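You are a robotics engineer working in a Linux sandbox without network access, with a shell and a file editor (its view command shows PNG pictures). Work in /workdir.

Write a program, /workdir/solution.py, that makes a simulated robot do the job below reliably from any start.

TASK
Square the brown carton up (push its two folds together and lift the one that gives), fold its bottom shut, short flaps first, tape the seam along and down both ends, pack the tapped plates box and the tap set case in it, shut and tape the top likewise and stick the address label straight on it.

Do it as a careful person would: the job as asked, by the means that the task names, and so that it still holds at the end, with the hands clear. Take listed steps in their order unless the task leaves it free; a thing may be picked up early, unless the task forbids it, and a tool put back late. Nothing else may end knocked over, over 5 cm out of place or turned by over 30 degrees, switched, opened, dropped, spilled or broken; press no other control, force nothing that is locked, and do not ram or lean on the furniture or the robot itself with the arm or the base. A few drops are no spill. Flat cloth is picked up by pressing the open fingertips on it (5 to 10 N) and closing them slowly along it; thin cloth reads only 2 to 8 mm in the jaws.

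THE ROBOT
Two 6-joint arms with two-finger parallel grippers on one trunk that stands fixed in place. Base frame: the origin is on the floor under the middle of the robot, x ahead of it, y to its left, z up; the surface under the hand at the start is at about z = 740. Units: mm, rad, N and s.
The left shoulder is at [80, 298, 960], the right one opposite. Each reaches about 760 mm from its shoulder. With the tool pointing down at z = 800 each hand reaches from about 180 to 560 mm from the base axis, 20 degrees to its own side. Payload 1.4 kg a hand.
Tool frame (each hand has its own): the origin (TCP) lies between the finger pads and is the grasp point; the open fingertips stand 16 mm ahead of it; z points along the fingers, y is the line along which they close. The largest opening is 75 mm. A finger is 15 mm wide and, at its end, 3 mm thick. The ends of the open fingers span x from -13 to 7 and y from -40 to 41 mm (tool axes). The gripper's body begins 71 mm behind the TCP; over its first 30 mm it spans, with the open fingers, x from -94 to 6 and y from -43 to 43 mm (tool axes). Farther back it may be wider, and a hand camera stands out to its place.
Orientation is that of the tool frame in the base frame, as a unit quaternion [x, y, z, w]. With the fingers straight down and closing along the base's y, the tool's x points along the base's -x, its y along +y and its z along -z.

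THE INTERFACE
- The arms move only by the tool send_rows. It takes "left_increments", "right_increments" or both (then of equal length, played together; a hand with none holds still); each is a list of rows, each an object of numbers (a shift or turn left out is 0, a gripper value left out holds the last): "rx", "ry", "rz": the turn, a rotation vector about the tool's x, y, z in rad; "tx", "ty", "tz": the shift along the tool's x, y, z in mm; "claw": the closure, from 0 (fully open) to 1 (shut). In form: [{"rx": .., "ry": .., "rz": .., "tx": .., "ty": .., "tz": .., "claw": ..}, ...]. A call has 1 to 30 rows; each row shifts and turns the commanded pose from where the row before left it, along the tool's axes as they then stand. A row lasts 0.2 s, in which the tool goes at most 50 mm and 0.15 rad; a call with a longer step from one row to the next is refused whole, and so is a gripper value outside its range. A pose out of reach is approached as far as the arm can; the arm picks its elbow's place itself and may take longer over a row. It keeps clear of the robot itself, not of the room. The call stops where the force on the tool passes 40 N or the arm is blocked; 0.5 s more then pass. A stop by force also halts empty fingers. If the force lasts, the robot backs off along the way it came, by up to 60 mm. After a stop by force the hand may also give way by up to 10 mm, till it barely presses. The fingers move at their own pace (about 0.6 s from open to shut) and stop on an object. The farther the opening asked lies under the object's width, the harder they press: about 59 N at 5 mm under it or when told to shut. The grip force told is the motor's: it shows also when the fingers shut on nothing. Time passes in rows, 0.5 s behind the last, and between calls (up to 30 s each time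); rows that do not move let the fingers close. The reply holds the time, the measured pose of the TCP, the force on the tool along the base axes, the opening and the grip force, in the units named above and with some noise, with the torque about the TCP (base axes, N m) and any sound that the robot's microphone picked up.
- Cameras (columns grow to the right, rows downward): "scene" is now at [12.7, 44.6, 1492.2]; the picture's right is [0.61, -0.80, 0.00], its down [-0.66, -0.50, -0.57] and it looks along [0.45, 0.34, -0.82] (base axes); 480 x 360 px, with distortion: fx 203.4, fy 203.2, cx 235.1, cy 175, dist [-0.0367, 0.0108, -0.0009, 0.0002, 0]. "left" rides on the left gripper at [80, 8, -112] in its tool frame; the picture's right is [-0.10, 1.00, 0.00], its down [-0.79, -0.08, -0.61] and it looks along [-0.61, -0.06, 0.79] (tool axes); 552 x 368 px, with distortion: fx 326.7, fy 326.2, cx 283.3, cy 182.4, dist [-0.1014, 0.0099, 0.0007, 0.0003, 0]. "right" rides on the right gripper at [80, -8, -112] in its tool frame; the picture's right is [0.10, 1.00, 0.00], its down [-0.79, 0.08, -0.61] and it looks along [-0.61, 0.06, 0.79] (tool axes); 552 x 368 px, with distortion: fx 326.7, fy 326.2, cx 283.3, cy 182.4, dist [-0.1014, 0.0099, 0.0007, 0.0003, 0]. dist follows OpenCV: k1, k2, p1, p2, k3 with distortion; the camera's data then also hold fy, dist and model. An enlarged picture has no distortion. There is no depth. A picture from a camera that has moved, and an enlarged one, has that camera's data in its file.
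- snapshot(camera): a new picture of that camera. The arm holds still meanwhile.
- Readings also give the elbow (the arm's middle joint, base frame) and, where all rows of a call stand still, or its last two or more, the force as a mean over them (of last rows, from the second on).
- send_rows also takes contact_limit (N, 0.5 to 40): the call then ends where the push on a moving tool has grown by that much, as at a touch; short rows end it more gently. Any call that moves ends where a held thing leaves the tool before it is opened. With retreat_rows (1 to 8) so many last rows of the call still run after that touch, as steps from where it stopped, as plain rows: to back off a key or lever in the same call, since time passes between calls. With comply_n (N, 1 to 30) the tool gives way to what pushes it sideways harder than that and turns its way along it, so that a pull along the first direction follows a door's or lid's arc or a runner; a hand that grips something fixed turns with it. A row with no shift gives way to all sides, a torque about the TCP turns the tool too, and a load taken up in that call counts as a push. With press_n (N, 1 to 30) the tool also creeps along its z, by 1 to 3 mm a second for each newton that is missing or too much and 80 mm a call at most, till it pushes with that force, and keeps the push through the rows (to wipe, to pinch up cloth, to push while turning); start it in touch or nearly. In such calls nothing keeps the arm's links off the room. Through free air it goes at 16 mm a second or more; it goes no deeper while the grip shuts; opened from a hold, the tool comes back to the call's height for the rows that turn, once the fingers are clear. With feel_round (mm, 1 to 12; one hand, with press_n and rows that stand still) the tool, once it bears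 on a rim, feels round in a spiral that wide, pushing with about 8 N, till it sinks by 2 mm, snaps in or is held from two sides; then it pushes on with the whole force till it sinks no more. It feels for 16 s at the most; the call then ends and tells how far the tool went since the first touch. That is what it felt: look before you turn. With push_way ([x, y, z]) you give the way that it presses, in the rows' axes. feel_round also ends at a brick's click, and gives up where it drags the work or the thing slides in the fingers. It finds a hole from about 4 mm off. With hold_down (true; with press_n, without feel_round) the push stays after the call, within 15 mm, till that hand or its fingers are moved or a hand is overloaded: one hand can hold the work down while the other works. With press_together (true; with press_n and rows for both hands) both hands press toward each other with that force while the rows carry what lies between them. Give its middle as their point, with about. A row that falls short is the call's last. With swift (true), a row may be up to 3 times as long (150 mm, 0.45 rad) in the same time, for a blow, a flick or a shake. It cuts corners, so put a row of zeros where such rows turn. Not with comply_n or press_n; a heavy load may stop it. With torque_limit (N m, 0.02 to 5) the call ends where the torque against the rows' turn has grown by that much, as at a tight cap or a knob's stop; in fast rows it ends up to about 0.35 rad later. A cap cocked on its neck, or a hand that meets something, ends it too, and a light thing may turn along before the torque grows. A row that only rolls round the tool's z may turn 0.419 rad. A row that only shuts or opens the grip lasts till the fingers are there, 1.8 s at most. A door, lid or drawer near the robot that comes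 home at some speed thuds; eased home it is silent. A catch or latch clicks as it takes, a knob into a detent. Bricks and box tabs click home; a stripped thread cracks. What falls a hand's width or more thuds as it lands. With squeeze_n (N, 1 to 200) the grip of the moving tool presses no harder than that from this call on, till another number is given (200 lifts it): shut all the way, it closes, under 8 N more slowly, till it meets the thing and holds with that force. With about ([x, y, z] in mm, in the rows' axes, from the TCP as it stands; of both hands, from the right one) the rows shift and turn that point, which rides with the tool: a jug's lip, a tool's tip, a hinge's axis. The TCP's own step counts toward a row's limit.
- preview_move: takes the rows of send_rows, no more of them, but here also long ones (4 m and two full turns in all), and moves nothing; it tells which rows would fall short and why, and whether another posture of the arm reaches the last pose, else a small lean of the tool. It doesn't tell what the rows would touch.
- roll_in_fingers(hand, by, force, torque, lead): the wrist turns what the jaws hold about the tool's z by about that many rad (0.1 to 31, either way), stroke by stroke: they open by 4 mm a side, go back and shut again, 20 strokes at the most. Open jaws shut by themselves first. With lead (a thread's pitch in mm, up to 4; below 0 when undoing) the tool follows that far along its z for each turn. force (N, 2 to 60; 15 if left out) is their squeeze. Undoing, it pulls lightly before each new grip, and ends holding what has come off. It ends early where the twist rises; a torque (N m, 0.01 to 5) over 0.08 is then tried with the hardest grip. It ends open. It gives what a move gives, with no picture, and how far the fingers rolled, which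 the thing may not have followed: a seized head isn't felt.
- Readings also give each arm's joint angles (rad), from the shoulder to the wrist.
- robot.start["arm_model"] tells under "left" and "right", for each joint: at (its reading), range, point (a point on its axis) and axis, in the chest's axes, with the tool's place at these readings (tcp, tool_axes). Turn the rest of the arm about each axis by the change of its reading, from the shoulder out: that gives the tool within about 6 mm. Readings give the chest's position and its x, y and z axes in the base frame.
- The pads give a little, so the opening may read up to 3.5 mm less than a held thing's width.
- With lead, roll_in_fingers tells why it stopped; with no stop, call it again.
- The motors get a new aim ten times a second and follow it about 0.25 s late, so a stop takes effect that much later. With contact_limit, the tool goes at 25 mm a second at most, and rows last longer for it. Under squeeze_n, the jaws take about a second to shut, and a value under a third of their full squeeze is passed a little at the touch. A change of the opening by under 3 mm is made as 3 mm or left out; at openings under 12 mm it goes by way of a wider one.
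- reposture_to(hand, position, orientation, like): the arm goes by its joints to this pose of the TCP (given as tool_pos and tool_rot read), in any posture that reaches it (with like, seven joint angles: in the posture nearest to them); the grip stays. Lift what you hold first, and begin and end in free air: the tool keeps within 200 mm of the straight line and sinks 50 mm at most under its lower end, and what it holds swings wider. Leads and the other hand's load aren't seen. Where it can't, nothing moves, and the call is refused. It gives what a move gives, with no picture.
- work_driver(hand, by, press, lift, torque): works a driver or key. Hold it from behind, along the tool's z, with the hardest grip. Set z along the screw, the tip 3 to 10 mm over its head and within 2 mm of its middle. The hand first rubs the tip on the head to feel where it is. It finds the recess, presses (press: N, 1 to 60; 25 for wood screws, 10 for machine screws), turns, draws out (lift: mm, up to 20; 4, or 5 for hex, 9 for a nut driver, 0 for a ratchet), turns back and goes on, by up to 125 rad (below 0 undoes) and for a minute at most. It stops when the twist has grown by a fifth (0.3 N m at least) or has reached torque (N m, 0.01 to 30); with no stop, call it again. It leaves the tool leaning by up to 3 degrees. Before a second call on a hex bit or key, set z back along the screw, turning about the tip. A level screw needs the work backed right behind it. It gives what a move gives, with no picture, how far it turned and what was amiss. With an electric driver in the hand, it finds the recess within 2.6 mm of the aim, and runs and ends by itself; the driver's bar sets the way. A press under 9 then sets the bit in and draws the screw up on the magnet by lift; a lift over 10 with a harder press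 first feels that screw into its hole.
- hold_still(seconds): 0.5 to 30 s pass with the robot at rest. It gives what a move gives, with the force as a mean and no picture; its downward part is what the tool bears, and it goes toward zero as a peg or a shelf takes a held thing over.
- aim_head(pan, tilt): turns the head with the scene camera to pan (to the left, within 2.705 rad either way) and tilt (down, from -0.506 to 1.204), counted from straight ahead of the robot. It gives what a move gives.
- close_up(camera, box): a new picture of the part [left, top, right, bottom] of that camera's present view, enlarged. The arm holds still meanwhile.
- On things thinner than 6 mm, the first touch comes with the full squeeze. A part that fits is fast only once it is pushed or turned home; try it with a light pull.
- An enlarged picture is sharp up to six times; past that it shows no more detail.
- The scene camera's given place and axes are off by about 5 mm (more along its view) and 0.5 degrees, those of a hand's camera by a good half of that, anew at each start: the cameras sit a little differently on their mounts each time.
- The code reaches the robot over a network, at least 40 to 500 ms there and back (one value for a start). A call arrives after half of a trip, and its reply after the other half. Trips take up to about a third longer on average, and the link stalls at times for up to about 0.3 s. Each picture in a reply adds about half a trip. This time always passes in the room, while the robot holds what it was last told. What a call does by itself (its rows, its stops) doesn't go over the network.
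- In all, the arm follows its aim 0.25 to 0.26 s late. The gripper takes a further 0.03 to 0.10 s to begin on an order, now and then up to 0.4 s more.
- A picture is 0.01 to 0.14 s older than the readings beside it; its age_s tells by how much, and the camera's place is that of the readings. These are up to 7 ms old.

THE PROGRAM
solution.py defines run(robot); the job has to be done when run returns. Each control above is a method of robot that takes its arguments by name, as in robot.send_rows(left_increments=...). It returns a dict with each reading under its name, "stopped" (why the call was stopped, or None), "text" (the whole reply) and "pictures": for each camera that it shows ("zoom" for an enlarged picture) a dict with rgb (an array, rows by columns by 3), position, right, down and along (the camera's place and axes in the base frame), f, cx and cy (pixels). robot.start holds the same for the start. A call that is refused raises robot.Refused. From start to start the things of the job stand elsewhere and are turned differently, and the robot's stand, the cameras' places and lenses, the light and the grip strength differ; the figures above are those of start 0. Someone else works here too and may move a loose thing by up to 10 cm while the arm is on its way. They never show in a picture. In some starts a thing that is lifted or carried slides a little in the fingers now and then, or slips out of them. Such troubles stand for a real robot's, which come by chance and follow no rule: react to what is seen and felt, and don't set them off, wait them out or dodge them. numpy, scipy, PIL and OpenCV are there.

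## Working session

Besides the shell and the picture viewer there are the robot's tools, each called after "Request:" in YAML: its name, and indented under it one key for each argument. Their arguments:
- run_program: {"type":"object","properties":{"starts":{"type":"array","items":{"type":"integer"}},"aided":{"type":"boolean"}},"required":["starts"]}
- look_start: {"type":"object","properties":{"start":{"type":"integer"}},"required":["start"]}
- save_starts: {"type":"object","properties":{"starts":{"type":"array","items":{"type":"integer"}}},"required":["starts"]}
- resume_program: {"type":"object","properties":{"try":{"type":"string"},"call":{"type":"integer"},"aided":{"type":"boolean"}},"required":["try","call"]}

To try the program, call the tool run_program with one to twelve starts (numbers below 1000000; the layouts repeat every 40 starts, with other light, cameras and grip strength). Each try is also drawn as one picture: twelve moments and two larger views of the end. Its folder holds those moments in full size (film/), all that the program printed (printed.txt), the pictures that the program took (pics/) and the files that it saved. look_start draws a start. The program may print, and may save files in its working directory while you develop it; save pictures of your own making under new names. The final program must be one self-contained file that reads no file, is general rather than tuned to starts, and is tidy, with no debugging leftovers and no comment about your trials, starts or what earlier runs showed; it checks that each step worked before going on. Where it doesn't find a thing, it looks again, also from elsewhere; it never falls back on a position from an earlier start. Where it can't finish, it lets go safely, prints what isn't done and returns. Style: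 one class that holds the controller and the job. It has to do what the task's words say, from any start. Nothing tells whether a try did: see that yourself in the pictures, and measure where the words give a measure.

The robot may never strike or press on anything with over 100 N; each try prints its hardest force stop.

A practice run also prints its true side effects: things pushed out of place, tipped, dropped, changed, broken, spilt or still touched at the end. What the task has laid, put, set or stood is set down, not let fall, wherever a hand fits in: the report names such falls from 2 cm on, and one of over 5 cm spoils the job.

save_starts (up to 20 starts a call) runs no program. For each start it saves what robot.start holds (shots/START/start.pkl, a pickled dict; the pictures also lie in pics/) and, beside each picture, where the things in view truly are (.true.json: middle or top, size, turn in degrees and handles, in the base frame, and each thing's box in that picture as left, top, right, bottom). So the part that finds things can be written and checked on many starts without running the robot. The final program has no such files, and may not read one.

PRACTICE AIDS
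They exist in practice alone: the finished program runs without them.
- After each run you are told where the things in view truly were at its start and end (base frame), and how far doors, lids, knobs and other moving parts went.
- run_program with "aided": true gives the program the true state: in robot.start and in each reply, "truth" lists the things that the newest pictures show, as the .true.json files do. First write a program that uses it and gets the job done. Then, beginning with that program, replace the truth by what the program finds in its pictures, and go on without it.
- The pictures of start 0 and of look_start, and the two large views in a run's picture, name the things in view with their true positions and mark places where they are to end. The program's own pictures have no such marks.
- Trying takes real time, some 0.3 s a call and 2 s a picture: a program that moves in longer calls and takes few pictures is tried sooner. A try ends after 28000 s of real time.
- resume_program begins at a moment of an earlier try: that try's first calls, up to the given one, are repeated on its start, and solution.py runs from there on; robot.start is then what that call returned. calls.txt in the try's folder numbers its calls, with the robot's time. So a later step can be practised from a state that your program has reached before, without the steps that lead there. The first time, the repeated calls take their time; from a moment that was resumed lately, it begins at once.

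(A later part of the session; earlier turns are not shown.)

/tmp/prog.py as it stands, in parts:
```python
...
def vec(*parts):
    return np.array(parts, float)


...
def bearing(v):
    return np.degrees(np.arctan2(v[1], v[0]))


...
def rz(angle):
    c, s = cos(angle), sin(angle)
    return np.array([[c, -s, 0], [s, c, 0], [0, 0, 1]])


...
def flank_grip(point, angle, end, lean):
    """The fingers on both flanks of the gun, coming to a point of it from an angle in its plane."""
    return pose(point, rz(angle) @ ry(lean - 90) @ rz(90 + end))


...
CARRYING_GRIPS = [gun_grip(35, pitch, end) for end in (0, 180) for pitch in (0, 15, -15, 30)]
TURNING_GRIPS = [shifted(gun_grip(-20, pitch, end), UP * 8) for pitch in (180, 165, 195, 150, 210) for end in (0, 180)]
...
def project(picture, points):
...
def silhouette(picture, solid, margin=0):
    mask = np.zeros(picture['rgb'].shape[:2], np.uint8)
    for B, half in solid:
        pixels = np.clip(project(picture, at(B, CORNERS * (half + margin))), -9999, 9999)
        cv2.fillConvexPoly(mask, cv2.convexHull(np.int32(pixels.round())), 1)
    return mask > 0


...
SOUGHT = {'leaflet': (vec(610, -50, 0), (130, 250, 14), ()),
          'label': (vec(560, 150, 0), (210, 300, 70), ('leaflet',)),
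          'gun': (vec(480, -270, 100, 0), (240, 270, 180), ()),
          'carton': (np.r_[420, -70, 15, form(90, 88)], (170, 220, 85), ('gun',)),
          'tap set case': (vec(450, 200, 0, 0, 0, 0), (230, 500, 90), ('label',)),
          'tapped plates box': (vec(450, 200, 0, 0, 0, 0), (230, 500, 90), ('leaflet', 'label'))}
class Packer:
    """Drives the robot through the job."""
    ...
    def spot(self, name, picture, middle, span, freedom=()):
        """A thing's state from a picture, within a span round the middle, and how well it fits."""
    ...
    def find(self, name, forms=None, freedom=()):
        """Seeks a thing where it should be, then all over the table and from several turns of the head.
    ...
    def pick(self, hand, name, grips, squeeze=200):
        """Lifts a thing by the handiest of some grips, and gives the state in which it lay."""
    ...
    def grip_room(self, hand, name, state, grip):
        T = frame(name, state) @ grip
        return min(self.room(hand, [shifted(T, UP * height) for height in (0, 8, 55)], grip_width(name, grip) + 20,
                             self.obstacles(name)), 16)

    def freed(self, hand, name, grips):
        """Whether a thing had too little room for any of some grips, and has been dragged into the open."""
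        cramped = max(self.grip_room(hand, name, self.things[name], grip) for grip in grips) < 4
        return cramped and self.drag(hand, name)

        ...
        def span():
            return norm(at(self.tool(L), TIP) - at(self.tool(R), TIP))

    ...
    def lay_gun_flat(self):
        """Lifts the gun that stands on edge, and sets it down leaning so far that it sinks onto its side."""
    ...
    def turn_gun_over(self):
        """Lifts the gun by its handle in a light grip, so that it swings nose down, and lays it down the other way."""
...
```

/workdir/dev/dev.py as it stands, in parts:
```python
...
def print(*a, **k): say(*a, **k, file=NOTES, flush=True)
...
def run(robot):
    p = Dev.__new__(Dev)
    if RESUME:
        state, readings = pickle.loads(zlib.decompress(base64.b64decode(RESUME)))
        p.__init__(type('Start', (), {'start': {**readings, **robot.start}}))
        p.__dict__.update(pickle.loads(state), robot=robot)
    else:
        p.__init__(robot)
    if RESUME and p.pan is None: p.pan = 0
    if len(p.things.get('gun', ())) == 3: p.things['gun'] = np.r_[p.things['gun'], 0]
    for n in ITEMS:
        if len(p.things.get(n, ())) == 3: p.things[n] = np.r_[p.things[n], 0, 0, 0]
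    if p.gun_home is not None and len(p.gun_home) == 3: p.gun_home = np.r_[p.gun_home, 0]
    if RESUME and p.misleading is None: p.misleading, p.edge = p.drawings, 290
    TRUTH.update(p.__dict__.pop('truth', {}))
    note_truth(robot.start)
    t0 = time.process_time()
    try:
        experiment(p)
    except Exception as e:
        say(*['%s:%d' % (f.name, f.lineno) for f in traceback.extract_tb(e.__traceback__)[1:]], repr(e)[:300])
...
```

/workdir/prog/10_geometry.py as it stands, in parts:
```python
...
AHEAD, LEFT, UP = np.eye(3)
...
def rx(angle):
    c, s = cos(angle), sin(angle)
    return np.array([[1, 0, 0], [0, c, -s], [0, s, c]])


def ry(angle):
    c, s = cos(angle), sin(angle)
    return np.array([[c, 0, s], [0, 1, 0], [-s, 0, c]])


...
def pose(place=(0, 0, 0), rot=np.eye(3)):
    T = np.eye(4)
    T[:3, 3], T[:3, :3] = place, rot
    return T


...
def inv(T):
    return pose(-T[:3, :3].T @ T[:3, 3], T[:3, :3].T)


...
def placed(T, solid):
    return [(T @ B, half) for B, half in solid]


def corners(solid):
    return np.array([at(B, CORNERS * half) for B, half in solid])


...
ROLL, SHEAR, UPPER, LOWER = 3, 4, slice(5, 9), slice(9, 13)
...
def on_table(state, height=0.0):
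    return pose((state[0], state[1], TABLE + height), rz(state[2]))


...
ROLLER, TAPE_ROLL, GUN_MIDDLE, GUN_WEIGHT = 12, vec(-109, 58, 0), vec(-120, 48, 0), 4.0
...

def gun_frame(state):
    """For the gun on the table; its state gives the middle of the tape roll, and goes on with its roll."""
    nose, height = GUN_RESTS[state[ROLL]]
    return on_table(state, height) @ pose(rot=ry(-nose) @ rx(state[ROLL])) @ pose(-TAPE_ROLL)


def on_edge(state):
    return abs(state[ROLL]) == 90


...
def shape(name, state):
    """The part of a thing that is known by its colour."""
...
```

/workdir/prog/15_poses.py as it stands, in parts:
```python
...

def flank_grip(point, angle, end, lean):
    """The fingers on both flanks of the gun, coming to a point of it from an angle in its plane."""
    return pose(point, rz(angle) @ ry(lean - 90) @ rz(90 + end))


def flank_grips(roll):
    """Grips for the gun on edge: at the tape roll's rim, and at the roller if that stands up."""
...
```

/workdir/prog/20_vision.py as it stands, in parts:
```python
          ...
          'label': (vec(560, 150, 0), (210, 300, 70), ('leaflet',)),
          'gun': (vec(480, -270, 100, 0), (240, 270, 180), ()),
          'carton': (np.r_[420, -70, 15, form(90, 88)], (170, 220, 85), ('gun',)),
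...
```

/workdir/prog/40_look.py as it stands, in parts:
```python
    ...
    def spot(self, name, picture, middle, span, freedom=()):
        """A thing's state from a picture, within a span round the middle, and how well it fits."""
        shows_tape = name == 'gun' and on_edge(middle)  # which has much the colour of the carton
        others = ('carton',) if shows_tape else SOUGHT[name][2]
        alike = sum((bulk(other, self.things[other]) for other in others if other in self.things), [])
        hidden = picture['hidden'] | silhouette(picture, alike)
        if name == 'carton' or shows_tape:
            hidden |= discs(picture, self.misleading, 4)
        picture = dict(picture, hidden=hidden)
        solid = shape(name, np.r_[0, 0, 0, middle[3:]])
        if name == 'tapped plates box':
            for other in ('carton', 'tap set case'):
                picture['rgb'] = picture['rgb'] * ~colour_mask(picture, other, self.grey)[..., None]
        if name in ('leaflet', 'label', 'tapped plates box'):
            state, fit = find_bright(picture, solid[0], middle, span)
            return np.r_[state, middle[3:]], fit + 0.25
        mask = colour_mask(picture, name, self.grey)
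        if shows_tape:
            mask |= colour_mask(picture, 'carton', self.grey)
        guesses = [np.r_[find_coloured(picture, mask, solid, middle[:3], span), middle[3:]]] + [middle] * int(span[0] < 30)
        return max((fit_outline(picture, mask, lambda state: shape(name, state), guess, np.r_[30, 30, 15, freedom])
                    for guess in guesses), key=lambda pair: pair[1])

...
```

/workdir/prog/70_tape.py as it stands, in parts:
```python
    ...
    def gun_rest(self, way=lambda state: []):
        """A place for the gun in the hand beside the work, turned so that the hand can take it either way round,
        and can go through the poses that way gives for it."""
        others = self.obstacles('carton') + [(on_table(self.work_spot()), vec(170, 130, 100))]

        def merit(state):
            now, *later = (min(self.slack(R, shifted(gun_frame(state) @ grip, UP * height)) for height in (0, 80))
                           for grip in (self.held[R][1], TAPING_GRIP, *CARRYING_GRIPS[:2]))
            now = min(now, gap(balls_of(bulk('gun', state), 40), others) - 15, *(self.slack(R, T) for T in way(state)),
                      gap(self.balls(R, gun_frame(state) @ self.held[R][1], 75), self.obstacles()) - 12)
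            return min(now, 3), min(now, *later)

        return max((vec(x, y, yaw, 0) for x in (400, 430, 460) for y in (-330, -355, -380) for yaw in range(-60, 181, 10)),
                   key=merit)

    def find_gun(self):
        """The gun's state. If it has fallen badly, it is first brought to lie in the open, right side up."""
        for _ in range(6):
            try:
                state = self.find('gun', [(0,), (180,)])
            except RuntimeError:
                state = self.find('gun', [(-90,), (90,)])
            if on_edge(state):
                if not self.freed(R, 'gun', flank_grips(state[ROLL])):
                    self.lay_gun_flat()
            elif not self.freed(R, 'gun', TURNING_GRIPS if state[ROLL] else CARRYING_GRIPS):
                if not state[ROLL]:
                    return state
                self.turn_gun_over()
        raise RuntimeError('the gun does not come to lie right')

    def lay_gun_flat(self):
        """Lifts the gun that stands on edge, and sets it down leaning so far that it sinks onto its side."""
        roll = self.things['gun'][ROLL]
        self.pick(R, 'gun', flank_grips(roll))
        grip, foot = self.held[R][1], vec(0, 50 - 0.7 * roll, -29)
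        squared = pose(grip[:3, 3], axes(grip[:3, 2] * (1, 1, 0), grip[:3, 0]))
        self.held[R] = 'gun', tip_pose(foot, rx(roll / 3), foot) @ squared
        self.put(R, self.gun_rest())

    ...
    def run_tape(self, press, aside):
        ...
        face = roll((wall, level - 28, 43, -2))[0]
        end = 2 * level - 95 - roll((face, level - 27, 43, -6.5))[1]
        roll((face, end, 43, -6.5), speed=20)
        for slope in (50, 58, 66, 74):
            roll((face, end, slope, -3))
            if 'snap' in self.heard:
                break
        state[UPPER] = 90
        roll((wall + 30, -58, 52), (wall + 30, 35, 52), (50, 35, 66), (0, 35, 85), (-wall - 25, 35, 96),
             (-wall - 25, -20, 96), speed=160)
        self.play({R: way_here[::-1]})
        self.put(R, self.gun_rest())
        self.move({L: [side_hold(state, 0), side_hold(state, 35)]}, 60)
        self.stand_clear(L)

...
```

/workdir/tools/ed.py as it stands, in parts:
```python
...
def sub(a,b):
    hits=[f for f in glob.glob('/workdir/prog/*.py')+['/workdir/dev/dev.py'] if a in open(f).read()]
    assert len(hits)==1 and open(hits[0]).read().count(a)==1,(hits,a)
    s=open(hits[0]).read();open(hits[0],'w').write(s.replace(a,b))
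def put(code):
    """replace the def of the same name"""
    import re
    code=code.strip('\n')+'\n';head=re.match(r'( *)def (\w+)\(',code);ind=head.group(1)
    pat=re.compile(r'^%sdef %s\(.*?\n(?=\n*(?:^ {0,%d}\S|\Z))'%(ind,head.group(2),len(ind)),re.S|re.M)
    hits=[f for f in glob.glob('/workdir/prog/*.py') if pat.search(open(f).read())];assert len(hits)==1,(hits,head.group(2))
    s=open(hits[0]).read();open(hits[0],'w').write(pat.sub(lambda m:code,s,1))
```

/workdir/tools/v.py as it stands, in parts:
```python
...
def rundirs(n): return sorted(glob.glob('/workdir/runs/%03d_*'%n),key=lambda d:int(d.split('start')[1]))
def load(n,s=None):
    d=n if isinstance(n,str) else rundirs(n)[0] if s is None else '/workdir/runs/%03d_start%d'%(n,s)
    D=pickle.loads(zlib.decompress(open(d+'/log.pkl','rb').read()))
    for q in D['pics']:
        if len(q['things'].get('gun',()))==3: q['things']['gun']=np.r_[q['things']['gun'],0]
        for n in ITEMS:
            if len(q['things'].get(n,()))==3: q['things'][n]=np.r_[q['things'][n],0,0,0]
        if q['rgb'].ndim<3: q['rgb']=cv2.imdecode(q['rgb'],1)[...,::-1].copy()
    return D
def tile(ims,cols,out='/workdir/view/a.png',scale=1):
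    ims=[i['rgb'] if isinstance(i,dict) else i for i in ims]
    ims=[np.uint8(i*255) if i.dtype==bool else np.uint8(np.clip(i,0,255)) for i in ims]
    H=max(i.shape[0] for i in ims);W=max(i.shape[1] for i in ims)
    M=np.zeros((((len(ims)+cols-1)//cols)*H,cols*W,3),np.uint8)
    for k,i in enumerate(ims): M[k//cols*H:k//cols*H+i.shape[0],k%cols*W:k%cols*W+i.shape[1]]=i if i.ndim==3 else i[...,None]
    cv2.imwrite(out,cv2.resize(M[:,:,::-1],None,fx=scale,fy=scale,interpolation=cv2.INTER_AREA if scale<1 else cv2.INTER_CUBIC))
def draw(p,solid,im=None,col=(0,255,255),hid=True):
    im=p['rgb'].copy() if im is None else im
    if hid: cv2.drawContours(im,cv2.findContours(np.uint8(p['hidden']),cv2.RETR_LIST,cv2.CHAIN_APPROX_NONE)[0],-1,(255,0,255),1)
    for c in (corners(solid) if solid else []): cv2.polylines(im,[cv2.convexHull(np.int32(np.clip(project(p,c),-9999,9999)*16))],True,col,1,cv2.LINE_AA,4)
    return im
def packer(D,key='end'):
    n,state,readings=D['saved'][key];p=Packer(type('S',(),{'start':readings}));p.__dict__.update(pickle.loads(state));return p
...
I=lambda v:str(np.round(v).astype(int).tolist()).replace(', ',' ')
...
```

Request:
run_program:
  starts: [210,211,212,213,214,215,216,217]
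  aided: true

```text
start 210: the program ran to its end; ended at 1013 s after 566 calls; force stops 0; side effects: none; picture: runs/123_start210/film.png
truly, at the start (base frame, mm): brown carton middle [462.0, -60.0, 742.0], turned -90.0 degrees; tapped plates box middle [397.0, 123.0, 762.0], turned -177.0 degrees; brown carton inside top [422.0, -60.0, 813.0], turned -90.0 degrees; tap set case middle [545.0, 78.0, 754.0], turned 6.0 degrees; address label middle [622.0, 190.0, 815.0], turned -90.0 degrees; thick washer middle [213.0, 451.0, 774.0], turned 0.0 degrees; knurled thumb nut middle [213.0, 508.0, 773.0], turned 0.0 degrees; drill bush middle [213.0, 565.0, 759.0], turned 0.0 degrees; jig parts board middle [183.0, 565.0, 759.0], turned 0.0 degrees; brown carton left bottom flap middle [385.0, -30.0, 748.0], turned to 0.0 degrees (shut 90.0, open 0.0); brown carton front bottom flap middle [381.0, -60.0, 742.0], turned to 0.0 degrees (shut 90.0, open 0.0); brown carton back bottom flap middle [381.0, -200.0, 751.0], turned to 0.0 degrees (shut 90.0, open 0.0); brown carton left wall middle [462.0, -30.0, 748.0], turned to 2.0 degrees (shut 90.0, open 0.0); brown carton back wall middle [462.0, -200.0, 751.0], turned to 178.0 degrees (shut 90.0, open 0.0); brown carton left top flap middle [539.0, -30.0, 748.0], turned to 0.0 degrees (shut 90.0, open 0.0); brown carton front top flap middle [543.0, -60.0, 742.0], turned to 0.0 degrees (shut 90.0, open 0.0)
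truly, at the end (base frame, mm): brown carton middle [362.0, -99.0, 856.0], turned -33.0 degrees; tapped plates box middle [364.0, 500.0, 762.0], turned 180.0 degrees; brown carton inside top [401.0, -39.0, 896.0], turned -33.0 degrees; tap set case middle [360.0, 339.0, 754.0], turned -1.0 degrees; address label middle [622.0, 190.0, 815.0], turned -90.0 degrees
truly, parts that move: brown carton left bottom flap turns from 90 (shut) to 0 (open) degrees: 0 at the start, -1.3 to 101.4 on the way, 89.9 at the end; brown carton front bottom flap turns from 90 (shut) to 0 (open) degrees: 0 at the start, 0 to 90.4 on the way, 90.1 at the end; brown carton back bottom flap turns from 90 (shut) to 0 (open) degrees: 0 at the start, -0.5 to 90.4 on the way, 90.3 at the end; brown carton left wall turns from 90 (shut) to 0 (open) degrees: 2 at the start, 2 to 135 on the way, 87.3 at the end; brown carton back wall turns from 90 (shut) to 0 (open) degrees: 178 at the start, 45 to 178 on the way, 92.7 at the end; brown carton left top flap turns from 90 (shut) to 0 (open) degrees: 0 at the start, 0 to 0 on the way, -0 at the end; brown carton front top flap turns from 90 (shut) to 0 (open) degrees: 0 at the start, -0.9 to 7.6 on the way, 1.3 at the end; brown carton back top flap turns from 90 (shut) to 0 (open) degrees: 0 at the start, -2.6 to 5.6 on the way, -1.2 at the end
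DONE []
ok | 0/0.7 [ 553 -208  789] y-124 t90 FAIL

start 211: the program ran to its end; ended at 1026 s after 704 calls; force stops 0; side effects: none; picture: runs/123_start211/film.png
truly, at the start (base frame, mm): brown carton middle [349.0, -44.0, 742.0], turned -65.0 degrees; tapped plates box middle [333.0, 181.0, 762.0], turned -59.0 degrees; brown carton inside top [314.0, -61.0, 813.0], turned -65.0 degrees; tap set case middle [497.0, 253.0, 754.0], turned 60.0 degrees; address label middle [610.0, 260.0, 815.0], turned -83.0 degrees; brown carton left bottom flap middle [267.0, -50.0, 748.0], turned to 0.0 degrees (shut 90.0, open 0.0); brown carton front bottom flap middle [276.0, -79.0, 742.0], turned to 0.0 degrees (shut 90.0, open 0.0); brown carton left wall middle [337.0, -17.0, 748.0], turned to 2.0 degrees (shut 90.0, open 0.0); brown carton back bottom flap middle [336.0, -206.0, 751.0], turned to 0.0 degrees (shut 90.0, open 0.0); brown carton left top flap middle [407.0, 16.0, 748.0], turned to 0.0 degrees (shut 90.0, open 0.0); brown carton back wall middle [409.0, -171.0, 751.0], turned to 178.0 degrees (shut 90.0, open 0.0); brown carton front top flap middle [423.0, -9.0, 742.0], turned to 0.0 degrees (shut 90.0, open 0.0); brown carton back top flap middle [483.0, -136.0, 751.0], turned to 0.0 degrees (shut 90.0, open 0.0); label feeder middle [636.0, 263.0, 777.0], turned -83.0 degrees; red tape gun middle [445.0, -385.0, 769.0], turned 9.0 degrees; leaflet middle [658.0, -51.0, 873.0], turned -89.0 degrees
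truly, at the end (base frame, mm): brown carton middle [358.0, -116.0, 856.0], turned -34.0 degrees; brown carton inside top [398.0, -57.0, 896.0], turned -34.0 degrees; tap set case middle [377.0, 376.0, 754.0], turned 180.0 degrees; address label middle [610.0, 260.0, 815.0], turned -83.0 degrees
truly, parts that move: brown carton left bottom flap turns from 90 (shut) to 0 (open) degrees: 0 at the start, -1.3 to 101 on the way, 89.9 at the end; brown carton front bottom flap turns from 90 (shut) to 0 (open) degrees: 0 at the start, 0 to 90.4 on the way, 90.1 at the end; brown carton left wall turns from 90 (shut) to 0 (open) degrees: 2 at the start, 2 to 135 on the way, 88.5 at the end; brown carton back bottom flap turns from 90 (shut) to 0 (open) degrees: 0 at the start, 0 to 90.4 on the way, 90.3 at the end; brown carton left top flap turns from 90 (shut) to 0 (open) degrees: 0 at the start, 0 to 0 on the way, 0 at the end; brown carton back wall turns from 90 (shut) to 0 (open) degrees: 178 at the start, 45 to 178 on the way, 91.5 at the end; brown carton front top flap turns from 90 (shut) to 0 (open) degrees: 0 at the start, -1.3 to 6.3 on the way, 1.3 at the end; brown carton back top flap turns from 90 (shut) to 0 (open) degrees: 0 at the start, -2.4 to 9.4 on the way, -1.3 at the end
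DONE []
ok | 0/0.7 [ 630 -316  789] y167 t90 ok | 2/0.7 [ 543 -291  790] y-173 t90 FAIL

start 212: the program ran to its end; ended at 862 s after 568 calls; force stops 0; side effects: none; picture: runs/123_start212/film.png
truly, at the start (base frame, mm): brown carton middle [456.0, -53.0, 742.0], turned -97.0 degrees; tapped plates box middle [302.0, 198.0, 762.0], turned 4.0 degrees; brown carton inside top [416.0, -48.0, 813.0], turned -97.0 degrees; tap set case middle [518.0, 185.0, 754.0], turned -92.0 degrees; address label middle [650.0, 175.0, 815.0], turned -86.0 degrees; brown carton back bottom flap middle [358.0, -182.0, 751.0], turned to 0.0 degrees (shut 90.0, open 0.0); brown carton front bottom flap middle [375.0, -43.0, 742.0], turned to 0.0 degrees (shut 90.0, open 0.0); brown carton left bottom flap middle [382.0, -14.0, 748.0], turned to 0.0 degrees (shut 90.0, open 0.0); brown carton back wall middle [439.0, -192.0, 751.0], turned to 178.0 degrees (shut 90.0, open 0.0); brown carton left wall middle [459.0, -23.0, 748.0], turned to 2.0 degrees (shut 90.0, open 0.0); brown carton back top flap middle [520.0, -202.0, 751.0], turned to 0.0 degrees (shut 90.0, open 0.0); brown carton front top flap middle [536.0, -63.0, 742.0], turned to 0.0 degrees (shut 90.0, open 0.0); brown carton left top flap middle [536.0, -32.0, 748.0], turned to 0.0 degrees (shut 90.0, open 0.0); label feeder middle [676.0, 176.0, 777.0], turned -86.0 degrees; red tape gun middle [490.0, -380.0, 769.0], turned 0.0 degrees; knurled thumb nut middle [153.0, 508.0, 773.0], turned 0.0 degrees
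truly, at the end (base frame, mm): brown carton middle [364.0, -108.0, 856.0], turned -32.0 degrees; tapped plates box middle [384.0, 493.0, 762.0], turned -1.0 degrees; brown carton inside top [402.0, -48.0, 896.0], turned -32.0 degrees; tap set case middle [374.0, 333.0, 754.0], turned 179.0 degrees; address label middle [650.0, 175.0, 815.0], turned -86.0 degrees
truly, parts that move: brown carton back bottom flap turns from 90 (shut) to 0 (open) degrees: 0 at the start, 0 to 90.4 on the way, 90.3 at the end; brown carton front bottom flap turns from 90 (shut) to 0 (open) degrees: 0 at the start, 0 to 90.3 on the way, 90.2 at the end; brown carton left bottom flap turns from 90 (shut) to 0 (open) degrees: 0 at the start, -0.9 to 98.8 on the way, 89.9 at the end; brown carton back wall turns from 90 (shut) to 0 (open) degrees: 178 at the start, 45 to 178 on the way, 92.7 at the end; brown carton left wall turns from 90 (shut) to 0 (open) degrees: 2 at the start, 2 to 135 on the way, 87.3 at the end; brown carton back top flap turns from 90 (shut) to 0 (open) degrees: 0 at the start, -2.6 to 9.5 on the way, -1.3 at the end; brown carton front top flap turns from 90 (shut) to 0 (open) degrees: 0 at the start, 0 to 11.6 on the way, 1.6 at the end; brown carton left top flap turns from 90 (shut) to 0 (open) degrees: 0 at the start, 0 to 0 on the way, 0 at the end
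DONE []
ok | 0/0.7 [ 569 -260  812] y-164 t90 FAIL

start 213: the program ran to its end; ended at 890 s after 605 calls; force stops 0; side effects: none; picture: runs/123_start213/film.png
truly, at the start (base frame, mm): brown carton middle [425.0, -72.0, 742.0], turned -85.0 degrees; tapped plates box middle [343.0, 181.0, 762.0], turned 148.0 degrees; brown carton inside top [385.0, -76.0, 813.0], turned -85.0 degrees; tap set case middle [448.0, 189.0, 754.0], turned -93.0 degrees; address label middle [546.0, 237.0, 815.0], turned -91.0 degrees; brown carton left bottom flap middle [345.0, -49.0, 748.0], turned to 0.0 degrees (shut 90.0, open 0.0); brown carton front bottom flap middle [344.0, -80.0, 742.0], turned to 0.0 degrees (shut 90.0, open 0.0); label feeder middle [572.0, 237.0, 777.0], turned -91.0 degrees; brown carton left wall middle [422.0, -42.0, 748.0], turned to 2.0 degrees (shut 90.0, open 0.0); brown carton back bottom flap middle [356.0, -219.0, 751.0], turned to 0.0 degrees (shut 90.0, open 0.0); brown carton left top flap middle [499.0, -36.0, 748.0], turned to 0.0 degrees (shut 90.0, open 0.0); brown carton back wall middle [437.0, -212.0, 751.0], turned to 178.0 degrees (shut 90.0, open 0.0); brown carton front top flap middle [506.0, -65.0, 742.0], turned to 0.0 degrees (shut 90.0, open 0.0); brown carton back top flap middle [518.0, -205.0, 751.0], turned to 0.0 degrees (shut 90.0, open 0.0); knurled thumb nut middle [153.0, 508.0, 773.0], turned 0.0 degrees
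truly, at the end (base frame, mm): brown carton middle [371.0, -118.0, 856.0], turned -33.0 degrees; brown carton inside top [410.0, -58.0, 896.0], turned -33.0 degrees; tap set case middle [449.0, 362.0, 754.0], turned -3.0 degrees; address label middle [546.0, 237.0, 815.0], turned -91.0 degrees
truly, parts that move: brown carton left bottom flap turns from 90 (shut) to 0 (open) degrees: 0 at the start, -1.2 to 100.8 on the way, 89.9 at the end; brown carton front bottom flap turns from 90 (shut) to 0 (open) degrees: 0 at the start, 0 to 90.4 on the way, 90.2 at the end; brown carton left wall turns from 90 (shut) to 0 (open) degrees: 2 at the start, 2 to 135 on the way, 88.7 at the end; brown carton back bottom flap turns from 90 (shut) to 0 (open) degrees: 0 at the start, 0 to 90.4 on the way, 90.3 at the end; brown carton left top flap turns from 90 (shut) to 0 (open) degrees: 0 at the start, 0 to 8.2 on the way, 1.2 at the end; brown carton back wall turns from 90 (shut) to 0 (open) degrees: 178 at the start, 45 to 178 on the way, 91.3 at the end; brown carton front top flap turns from 90 (shut) to 0 (open) degrees: 0 at the start, -0.5 to 9.3 on the way, 1.4 at the end; brown carton back top flap turns from 90 (shut) to 0 (open) degrees: 0 at the start, -4.2 to 7.7 on the way, -1.4 at the end
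DONE ['7#440 a pose was out of reach']
ok | 0/0.7 [ 554 -276  816] y-174 t90 FAIL

start 214: the program ran to its end; ended at 1006 s after 566 calls; force stops 0; side effects: none; picture: runs/123_start214/film.png
truly, at the start (base frame, mm): brown carton middle [462.0, -60.0, 742.0], turned -90.0 degrees; tapped plates box middle [384.0, 226.0, 762.0], turned 10.0 degrees; brown carton inside top [422.0, -60.0, 813.0], turned -90.0 degrees; tap set case middle [507.0, 114.0, 754.0], turned 71.0 degrees; address label middle [622.0, 190.0, 815.0], turned -90.0 degrees; brown carton front bottom flap middle [381.0, -60.0, 742.0], turned to 0.0 degrees (shut 90.0, open 0.0); brown carton left bottom flap middle [385.0, -30.0, 748.0], turned to 0.0 degrees (shut 90.0, open 0.0); brown carton back bottom flap middle [381.0, -200.0, 751.0], turned to 0.0 degrees (shut 90.0, open 0.0); brown carton left wall middle [462.0, -30.0, 748.0], turned to 2.0 degrees (shut 90.0, open 0.0); brown carton back wall middle [462.0, -200.0, 751.0], turned to 178.0 degrees (shut 90.0, open 0.0); brown carton left top flap middle [539.0, -30.0, 748.0], turned to 0.0 degrees (shut 90.0, open 0.0); brown carton front top flap middle [543.0, -60.0, 742.0], turned to 0.0 degrees (shut 90.0, open 0.0); brown carton back top flap middle [543.0, -200.0, 751.0], turned to 0.0 degrees (shut 90.0, open 0.0); thick washer middle [213.0, 451.0, 774.0], turned 0.0 degrees; red tape gun middle [501.0, -426.0, 769.0], turned 10.0 degrees; label feeder middle [648.0, 190.0, 777.0], turned -90.0 degrees
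truly, at the end (base frame, mm): brown carton middle [367.0, -112.0, 856.0], turned -32.0 degrees; brown carton inside top [404.0, -51.0, 896.0], turned -32.0 degrees; tap set case middle [370.0, 337.0, 754.0], turned 180.0 degrees; address label middle [622.0, 190.0, 815.0], turned -90.0 degrees
truly, parts that move: brown carton front bottom flap turns from 90 (shut) to 0 (open) degrees: 0 at the start, 0 to 90.4 on the way, 90.2 at the end; brown carton left bottom flap turns from 90 (shut) to 0 (open) degrees: 0 at the start, -1 to 100.4 on the way, 90 at the end; brown carton back bottom flap turns from 90 (shut) to 0 (open) degrees: 0 at the start, -0.2 to 90.4 on the way, 90.3 at the end; brown carton left wall turns from 90 (shut) to 0 (open) degrees: 2 at the start, 2 to 135 on the way, 88.5 at the end; brown carton back wall turns from 90 (shut) to 0 (open) degrees: 178 at the start, 45 to 178 on the way, 91.5 at the end; brown carton left top flap turns from 90 (shut) to 0 (open) degrees: 0 at the start, 0 to 0 on the way, 0 at the end; brown carton front top flap turns from 90 (shut) to 0 (open) degrees: 0 at the start, -1.3 to 7.7 on the way, 1.1 at the end; brown carton back top flap turns from 90 (shut) to 0 (open) degrees: 0 at the start, -2.4 to 9.8 on the way, -1.8 at the end
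DONE []
ok | 0/0.7 [ 481 -291  827] y148 t90 FAIL

start 215: the program ran to its end; ended at 1312 s after 864 calls; force stops 0; side effects: none; picture: runs/123_start215/film.png
truly, at the start (base frame, mm): brown carton middle [490.0, -61.0, 742.0], turned -82.0 degrees; tapped plates box middle [375.0, 273.0, 762.0], turned 103.0 degrees; brown carton inside top [451.0, -66.0, 813.0], turned -82.0 degrees; tap set case middle [520.0, 302.0, 754.0], turned -92.0 degrees; address label middle [681.0, 176.0, 815.0], turned -97.0 degrees; brown carton front bottom flap middle [410.0, -73.0, 742.0], turned to 0.0 degrees (shut 90.0, open 0.0); brown carton left bottom flap middle [409.0, -42.0, 748.0], turned to 0.0 degrees (shut 90.0, open 0.0); brown carton back bottom flap middle [430.0, -211.0, 751.0], turned to 0.0 degrees (shut 90.0, open 0.0); brown carton left wall middle [486.0, -31.0, 748.0], turned to 2.0 degrees (shut 90.0, open 0.0); brown carton back wall middle [511.0, -199.0, 751.0], turned to 178.0 degrees (shut 90.0, open 0.0); thick washer middle [213.0, 451.0, 774.0], turned 0.0 degrees; brown carton left top flap middle [562.0, -19.0, 748.0], turned to 0.0 degrees (shut 90.0, open 0.0); brown carton front top flap middle [571.0, -49.0, 742.0], turned to 0.0 degrees (shut 90.0, open 0.0); brown carton back top flap middle [591.0, -187.0, 751.0], turned to 0.0 degrees (shut 90.0, open 0.0); red tape gun middle [470.0, -397.0, 769.0], turned 7.0 degrees; jig parts board middle [183.0, 565.0, 759.0], turned 0.0 degrees
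truly, at the end (base frame, mm): brown carton middle [379.0, -117.0, 856.0], turned -31.0 degrees; tapped plates box middle [367.0, 502.0, 762.0], turned 0.0 degrees; brown carton inside top [416.0, -56.0, 896.0], turned -31.0 degrees; tap set case middle [520.0, 302.0, 754.0], turned -92.0 degrees; address label middle [681.0, 176.0, 815.0], turned -97.0 degrees
truly, parts that move: brown carton front bottom flap turns from 90 (shut) to 0 (open) degrees: 0 at the start, 0 to 90.4 on the way, 90.1 at the end; brown carton left bottom flap turns from 90 (shut) to 0 (open) degrees: 0 at the start, -0.8 to 101.5 on the way, 89.9 at the end; brown carton back bottom flap turns from 90 (shut) to 0 (open) degrees: 0 at the start, 0 to 90.4 on the way, 90.3 at the end; brown carton left wall turns from 90 (shut) to 0 (open) degrees: 2 at the start, 2 to 135 on the way, 87.3 at the end; brown carton back wall turns from 90 (shut) to 0 (open) degrees: 178 at the start, 45 to 178 on the way, 92.7 at the end; brown carton left top flap turns from 90 (shut) to 0 (open) degrees: 0 at the start, 0 to 0.4 on the way, 0.4 at the end; brown carton front top flap turns from 90 (shut) to 0 (open) degrees: 0 at the start, -1.6 to 9.1 on the way, 1.1 at the end; brown carton back top flap turns from 90 (shut) to 0 (open) degrees: 0 at the start, -3.4 to 8.7 on the way, -1.3 at the end
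DONE ['7#411 stopped in row 13 (right hand): the held thin', '7#461 stopped in row 7 (right hand): the held thing']
ok | 0/0.8 [ 474 -322  767] y173 t176 ok | 2/1.0 [ 415 -364  769] y64 t0 ok | 0/0.8 [ 556 -221  809] y168 t90 FAIL

start 216: the program ran to its end; ended at 956 s after 605 calls; force stops 0; side effects: none; picture: runs/123_start216/film.png
truly, at the start (base frame, mm): brown carton middle [399.0, 14.0, 742.0], turned -84.0 degrees; tapped plates box middle [394.0, 205.0, 762.0], turned -32.0 degrees; brown carton inside top [359.0, 10.0, 813.0], turned -84.0 degrees; tap set case middle [391.0, 370.0, 754.0], turned -168.0 degrees; address label middle [637.0, 281.0, 815.0], turned -65.0 degrees; brown carton front bottom flap middle [318.0, 6.0, 742.0], turned to 0.0 degrees (shut 90.0, open 0.0); brown carton left bottom flap middle [319.0, 37.0, 748.0], turned to 0.0 degrees (shut 90.0, open 0.0); brown carton back bottom flap middle [331.0, -133.0, 751.0], turned to 0.0 degrees (shut 90.0, open 0.0); brown carton left wall middle [396.0, 44.0, 748.0], turned to 2.0 degrees (shut 90.0, open 0.0); brown carton back wall middle [412.0, -125.0, 751.0], turned to 178.0 degrees (shut 90.0, open 0.0); brown carton left top flap middle [473.0, 52.0, 748.0], turned to 0.0 degrees (shut 90.0, open 0.0); brown carton front top flap middle [480.0, 22.0, 742.0], turned to 0.0 degrees (shut 90.0, open 0.0); brown carton back top flap middle [493.0, -117.0, 751.0], turned to 0.0 degrees (shut 90.0, open 0.0); label feeder middle [661.0, 292.0, 777.0], turned -65.0 degrees; knurled thumb nut middle [153.0, 558.0, 773.0], turned 0.0 degrees; leaflet middle [695.0, -21.0, 873.0], turned -88.0 degrees
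truly, at the end (base frame, mm): brown carton middle [362.0, -117.0, 856.0], turned -34.0 degrees; tapped plates box middle [365.0, 499.0, 762.0], turned 0.0 degrees; brown carton inside top [402.0, -57.0, 896.0], turned -34.0 degrees; tap set case middle [391.0, 370.0, 754.0], turned -168.0 degrees; address label middle [637.0, 281.0, 815.0], turned -65.0 degrees
truly, parts that move: brown carton front bottom flap turns from 90 (shut) to 0 (open) degrees: 0 at the start, 0 to 90.4 on the way, 90.2 at the end; brown carton left bottom flap turns from 90 (shut) to 0 (open) degrees: 0 at the start, -1.7 to 101.4 on the way, 89.9 at the end; brown carton back bottom flap turns from 90 (shut) to 0 (open) degrees: 0 at the start, 0 to 90.4 on the way, 90.3 at the end; brown carton left wall turns from 90 (shut) to 0 (open) degrees: 2 at the start, 2 to 135 on the way, 87.3 at the end; brown carton back wall turns from 90 (shut) to 0 (open) degrees: 178 at the start, 45 to 178 on the way, 92.7 at the end; brown carton left top flap turns from 90 (shut) to 0 (open) degrees: 0 at the start, 0 to 0 on the way, -0 at the end; brown carton front top flap turns from 90 (shut) to 0 (open) degrees: 0 at the start, -1.2 to 6.9 on the way, 1.4 at the end; brown carton back top flap turns from 90 (shut) to 0 (open) degrees: 0 at the start, -3.5 to 5.7 on the way, -0.9 at the end
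DONE []
ok | 0/0.4 [ 489 -373  769] y101 t0 ok | 2/0.6 [ 463 -296  827] y129 t90 FAIL

start 217: the program ran to its end; ended at 1001 s after 568 calls; force stops 0; side effects: none; picture: runs/123_start217/film.png
truly, at the start (base frame, mm): brown carton middle [372.0, -23.0, 742.0], turned -84.0 degrees; tapped plates box middle [286.0, 150.0, 762.0], turned 138.0 degrees; brown carton inside top [333.0, -27.0, 813.0], turned -84.0 degrees; tap set case middle [483.0, 198.0, 754.0], turned 113.0 degrees; address label middle [612.0, 228.0, 815.0], turned -96.0 degrees; brown carton back bottom flap middle [307.0, -171.0, 751.0], turned to 0.0 degrees (shut 90.0, open 0.0); brown carton front bottom flap middle [291.0, -32.0, 742.0], turned to 0.0 degrees (shut 90.0, open 0.0); brown carton back wall middle [387.0, -162.0, 751.0], turned to 178.0 degrees (shut 90.0, open 0.0); brown carton left bottom flap middle [292.0, -1.0, 748.0], turned to 0.0 degrees (shut 90.0, open 0.0); brown carton left wall middle [369.0, 7.0, 748.0], turned to 2.0 degrees (shut 90.0, open 0.0); brown carton back top flap middle [468.0, -153.0, 751.0], turned to 0.0 degrees (shut 90.0, open 0.0); brown carton front top flap middle [453.0, -14.0, 742.0], turned to 0.0 degrees (shut 90.0, open 0.0); brown carton left top flap middle [446.0, 15.0, 748.0], turned to 0.0 degrees (shut 90.0, open 0.0); thick washer middle [213.0, 451.0, 774.0], turned 0.0 degrees; label feeder middle [638.0, 226.0, 777.0], turned -96.0 degrees; leaflet middle [719.0, -84.0, 873.0], turned -85.0 degrees
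truly, at the end (base frame, mm): brown carton middle [362.0, -110.0, 856.0], turned -31.0 degrees; tapped plates box middle [356.0, 502.0, 762.0], turned -179.0 degrees; brown carton inside top [399.0, -48.0, 896.0], turned -31.0 degrees; tap set case middle [359.0, 344.0, 754.0], turned -179.0 degrees; address label middle [612.0, 228.0, 815.0], turned -96.0 degrees
truly, parts that move: brown carton back bottom flap turns from 90 (shut) to 0 (open) degrees: 0 at the start, 0 to 90.4 on the way, 90.3 at the end; brown carton front bottom flap turns from 90 (shut) to 0 (open) degrees: 0 at the start, 0 to 90.4 on the way, 90.2 at the end; brown carton back wall turns from 90 (shut) to 0 (open) degrees: 178 at the start, 45 to 178 on the way, 91.8 at the end; brown carton left bottom flap turns from 90 (shut) to 0 (open) degrees: 0 at the start, -1.4 to 101.9 on the way, 89.9 at the end; brown carton left wall turns from 90 (shut) to 0 (open) degrees: 2 at the start, 2 to 135 on the way, 88.2 at the end; brown carton back top flap turns from 90 (shut) to 0 (open) degrees: 0 at the start, -3.6 to 7.5 on the way, -1.3 at the end; brown carton front top flap turns from 90 (shut) to 0 (open) degrees: 0 at the start, -1.8 to 6.5 on the way, 1.3 at the end; brown carton left top flap turns from 90 (shut) to 0 (open) degrees: 0 at the start, 0 to 0 on the way, -0 at the end
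DONE []
ok | 0/0.6 [ 480 -303  827] y164 t90 FAIL
```

```bash
cd /workdir; grep -h "#440" runs/123_start213/notes.txt | cut -c1-330; cat > /tmp/a.py <<'E'
exec(open('/workdir/tools/v.py').read())
ims=[];keep=[]
for d in rundirs(123):
    D=load(d);key=[k for k in D['saved'] if str(k)[0]=='d'][-1];k=D['saved'][key][0]
    g=[t for l in D['log'][:k+12] for t in l.get('truth') or [] if 'gun' in t['name']][-1]
    P=[q for q in D['pics'] if q['n']>k and any(x[0]=='gun' for x in q.get('spots',[]))]
    b=max(((x,q) for q in P for x in q['spots'] if x[4][0]<30),key=lambda a:a[0][2])
    c,h=vec(*g['centre']),vec(*g['handles'][0]);dd=(c-h)@rz(g['yaw'])
    print(d[-3:],key,k,I(c),g['yaw'],I(h),round(bearing(dd[::2])),'best',I(b[0][1]),round(b[0][2],2),[l[-45:-1] for l in open(d+'/notes.txt') if 'ready:' in l][-1])
    ims.append(cv2.resize(P[0]['rgb'][100:280,240:480],None,fx=1.6,fy=1.6,interpolation=cv2.INTER_CUBIC))
    keep.append((d[-3:],{a:b for a,b in packer(D,key).__dict__.items() if a!='robot'},P[:40],g))
tile(ims,4);pickle.dump(keep,open('/tmp/edge.pkl','wb'))
E
python3 /tmp/a.py
```

```text
  #440 ['run_tape', 'roll', 'move']  ["right hand out of reach, approached as far as the arm can: row 20 (row 20: the arm can't take that pose from this posture; short by 3.0 mm and 0.0 rad"]
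  #440 tape:1854 run_tape:1835 roll:1800 move:959 play:2200 play:947 [409.5 -52.  856. ] yaw 57 tilt 90 wall [88.7] [90, 90, 90, 91]
210 d0 455 [553 -208 789] -124.0 [605 -130 772] 10 best [533 -235 236 -90] 0.68 gun:1725 find:1186 the gun is not to be seen
211 d1 593 [543 -291 790] -173.0 [636 -280 774] 10 best [598 -301 11 0] 0.7 gun:1725 find:1186 the gun is not to be seen
212 d0 457 [569 -260 812] -164.0 [653 -235 850] -23 best [646 -263 201 180] 0.47 gun:1725 find:1186 the gun is not to be seen
213 d0 494 [554 -276 816] -174.0 [634 -267 866] -32 best [629 -293 190 180] 0.57 gun:1725 find:1186 the gun is not to be seen
214 d0 455 [481 -291 827] 148.0 [522 -318 908] -59 best [468 -282 148 90] 0.68 gun:1725 find:1186 the gun is not to be seen
215 d2 690 [556 -221 809] 168.0 [644 -240 839] -18 best [481 -203 166 -90] 0.71 gun:1725 find:1186 the gun is not to be seen
216 d1 494 [463 -296 827] 129.0 [494 -334 908] -59 best [532 -341 129 0] 0.6 gun:1725 find:1186 the gun is not to be seen
217 d0 457 [480 -303 827] 164.0 [527 -316 908] -59 best [464 -317 158 90] 0.55 gun:1725 find:1186 the gun is not to be seen
```

View /workdir/view/a.png

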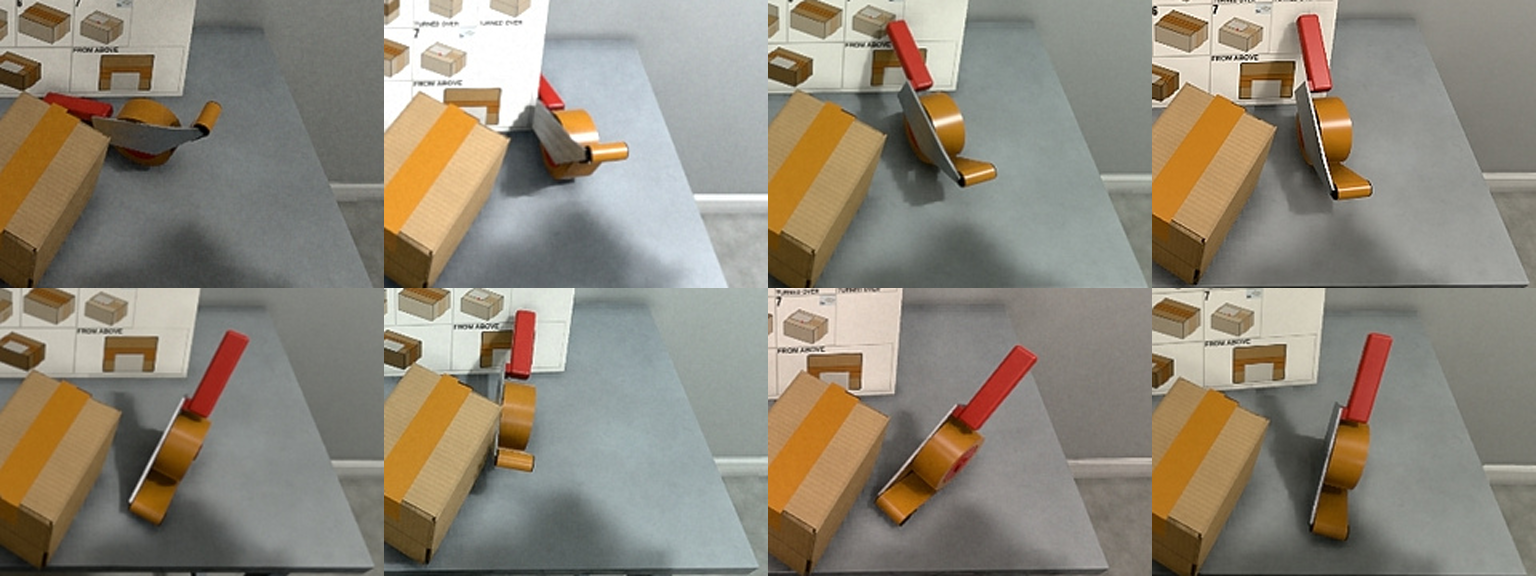

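```bash
cd /workdir && grep -n "^ROLL\|ROLL, \|LIFT = \|LIFT," prog/10_geometry.py | head -5; sed -n 313,314p prog/10_geometry.py; ./show silhouette | head -8; cat > /tmp/e.py <<'E'
exec(open('/workdir/tools/ed.py').read())
import re
f='/workdir/prog/10_geometry.py';s=open(f).read()
s=re.sub(r'#[^\n]*\nGUN_RESTS = [^\n]*\n','''GUN_PLATE = [(pose((-150, 36, -28)), vec(56, 30, 1)), (pose((-62, 22, -28), rz(-20)), vec(60, 24, 1))]
# Roll and nose angle of the gun at rest: on either side, on its back, or on its tape roll.
GUN_RESTS = [(0, 0), (180, 0), (90, 6.5), (-90, 21.5), (-90, -2), (-90, -25), (-90, -48)]
''',s);open(f,'w').write(s)
put('''
def gun_frame(state):
    """For the gun on the table; its state gives the middle of the tape roll, and goes on with its roll and nose angle."""
    roll, nose = state[3:]
    return on_table(state, 56 if on_edge(state) else 29) @ pose(rot=ry(-nose) @ rx(roll)) @ pose(-TAPE_ROLL)
''')
sub("vec(480, -270, 100, 0)","vec(480, -270, 100, 0, 0)")
sub('''        return max((vec(x, y, yaw, 0) for x in (400, 430, 460) for y in (-330, -355, -380) for yaw in range(-60, 181, 10)),
                   key=merit)''','''        places = itertools.product((400, 430, 460), (-330, -355, -380), range(-60, 181, 10))
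        return max((vec(*place, 0, 0) for place in places), key=merit)''')
put('''
    def find_gun(self):
        """The gun's state. If it has fallen badly, it is first brought to lie in the open, right side up."""
        for _ in range(6):
            state = self.find('gun', GUN_RESTS)
            grips = flank_grips(state) if on_edge(state) else TURNING_GRIPS if state[ROLL] else CARRYING_GRIPS
            if self.freed(R, 'gun', grips):
                continue
            if on_edge(state):
                self.lay_gun_flat(grips)
            elif state[ROLL]:
                self.turn_gun_over()
            else:
                return state
        raise RuntimeError('the gun does not come to lie right')
''')
sub('''def lay_gun_flat(self):''','''def lay_gun_flat(self, grips):''')
sub('''        roll = self.things['gun'][ROLL]
        self.pick(R, 'gun', flank_grips(roll))
''','''        roll = self.pick(R, 'gun', grips)[ROLL]
''')
put('''
def flank_grips(state):
    """Grips from above on both flanks of the gun on edge: at the rim of the tape roll, or at the roller."""
    places = [(TAPE_ROLL + rz(angle) @ AHEAD * 46, angle) for angle in (-90, -105, -120, *range(45, 136, 15))]
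    places += [(vec(0, 0, 0), angle) for angle in (-70, -50, -30)]
    grips = [pose(point, rz(angle) @ ry(lean - 90) @ rz(90 + end))
             for lean in (0, 20, -20) for point, angle in places for end in (0, 180)]
    return [grip for grip in grips if (gun_frame(state) @ grip)[2, 2] < -0.6]
''')
sub('''def flank_grip(point, angle, end, lean):
    """The fingers on both flanks of the gun, coming to a point of it from an angle in its plane."""
    return pose(point, rz(angle) @ ry(lean - 90) @ rz(90 + end))


''','')
sub('''        picture = dict(picture, hidden=hidden)
''','''        if shows_tape and span[0] < 30:
            freedom = 0, 12
            if (inv(gun_frame(middle)) @ picture['pose'])[2, 3] < 0:
                hidden |= silhouette(picture, placed(gun_frame(middle), GUN_PLATE))
        picture = dict(picture, hidden=hidden)
''')
sub("(-wall - 25, 35, 96)","(-wall - 25, 28, 86)")
sub("""    if len(p.things.get('gun', ())) == 3: p.things['gun'] = np.r_[p.things['gun'], 0]""","""    if len(p.things.get('gun', ())) == 4: p.things['gun'] = np.r_[p.things['gun'], 0]""")
sub("len(p.gun_home) == 3","len(p.gun_home) == 4")
E
python3 /tmp/e.py; sed -i "s/if len(q\['things'\].get('gun',()))==3/if len(q['things'].get('gun',()))==4/" tools/v.py; cat > /tmp/a.py <<'E'
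exec(open('/workdir/tools/v.py').read())
from multiprocessing import Pool
def one(a):
    name,d,P,g=a;p=Packer.__new__(Packer);p.__dict__.update(d);p.things=P[0]['things'];middle,span,_=SOUGHT['gun']
    c,h=vec(*g['centre']),vec(*g['handles'][0]);nose=bearing(((c-h)@rz(g['yaw']))[::2])+11.5;true=np.r_[(h+rz(g['yaw'])@ry(-nose)@vec(126,0,-25))[:2],g['yaw']%360,nose]
    t=time.process_time();out=[]
    for rest in GUN_RESTS:
        seen=[p.spot('gun',P[0],np.r_[middle[:3]+UP*span*sector,rest],vec(1,1,.25)*span) for sector in(-.75,-.25,.25,.75)]
        for st,f0 in sorted(seen,key=lambda x:-x[1])[:2]:
            def cover(q):
                uv=project(q,corners(shape('gun',st))).reshape(-1,2);H,W=q['rgb'].shape[:2]
                return (np.mean((uv>0).all(1)&(uv<(W,H)).all(1))>.97)*q['focus'][0]
            q=max(P,key=cover);s,f=p.spot('gun',q,st,(20,20,10));out.append((f,s,q))
    out.sort(key=lambda x:-x[0]);s=out[0][1]
    return name,I(true),[(I(s),round(float(f),2)) for f,s,_ in out[:4]],round(max(p.grip_room(R,'gun',s,g) for g in flank_grips(s) or CARRYING_GRIPS)),round(time.process_time()-t),cv2.resize(draw(out[0][2],shape('gun',s)+placed(gun_frame(s),GUN_PLATE)),(384,288))
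with Pool(4) as Q: r=Q.map(one,pickle.load(open('/tmp/edge.pkl','rb')))
for a in r: print(*a[:-1])
tile([a[-1] for a in r],4)
E
python3 /tmp/a.py
```

```text
260:ROLL, SHEAR, UPPER, LOWER = 3, 4, slice(5, 9), slice(9, 13)
305:ROLLER, TAPE_ROLL, GUN_MIDDLE, GUN_WEIGHT = 12, vec(-109, 58, 0), vec(-120, 48, 0), 4.0
312:            + [(pose(TAPE_ROLL, rz(angle)), vec(54, 22, 27)) for angle in range(0, 180, 45)])
328:LIFT = 5
# By its roll about its length: how far the resting gun's nose is turned up, and how high the tape roll's middle is.
GUN_RESTS = {0: (0, 29), 180: (0, 29), 90: (6.5, 57), -90: (21.5, 55)}
def silhouette(picture, solid, margin=0):
    mask = np.zeros(picture['rgb'].shape[:2], np.uint8)
    for B, half in solid:
        pixels = np.clip(project(picture, at(B, CORNERS * (half + margin))), -9999, 9999)
        cv2.fillConvexPoly(mask, cv2.convexHull(np.int32(pixels.round())), 1)
    return mask > 0

210 [534 -235 236 22] [('[531 -236 235 -90 23]', 0.75), ('[531 -236 -125 -90 23]', 0.75), ('[536 -232 -80 -90 -25]', 0.65), ('[536 -232 280 -90 -25]', 0.65)] 16 8
211 [510 -295 187 21] [('[501 -292 182 -90 28]', 0.58), ('[501 -292 182 -90 28]', 0.58), ('[498 -291 186 -90 20]', 0.58), ('[502 -290 -7 -90 -47]', 0.5)] 16 8
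212 [539 -268 196 -12] [('[537 -260 195 -90 -8]', 0.76), ('[537 -258 193 -90 -3]', 0.75), ('[537 -258 193 -90 -3]', 0.75), ('[537 -259 194 -90 -6]', 0.7)] 16 8
213 [525 -278 186 -20] [('[521 -268 185 -90 -17]', 0.76), ('[521 -268 185 -90 -17]', 0.76), ('[522 -271 185 -90 -17]', 0.74), ('[522 -271 185 -90 -17]', 0.74)] 16 8
214 [465 -282 148 -47] [('[469 -282 148 -90 -60]', 0.83), ('[469 -282 148 -90 -60]', 0.83), ('[458 -275 148 -90 -34]', 0.79), ('[458 -275 148 -90 -34]', 0.79)] 16 8
215 [525 -215 168 -7] [('[510 -215 166 -90 -2]', 0.87), ('[510 -215 166 -90 -2]', 0.87), ('[513 -219 165 -90 -16]', 0.79), ('[513 -219 165 -90 -17]', 0.78)] 16 8
216 [452 -282 129 -47] [('[451 -275 133 -90 -33]', 0.78), ('[451 -275 133 -90 -33]', 0.78), ('[451 -275 133 -90 -33]', 0.78), ('[451 -275 133 -90 -33]', 0.78)] 16 8
217 [463 -298 164 -47] [('[468 -303 167 -90 -59]', 0.75), ('[468 -303 167 -90 -59]', 0.75), ('[456 -300 159 -90 -32]', 0.74), ('[456 -300 159 -90 -33]', 0.72)] 16 8
```

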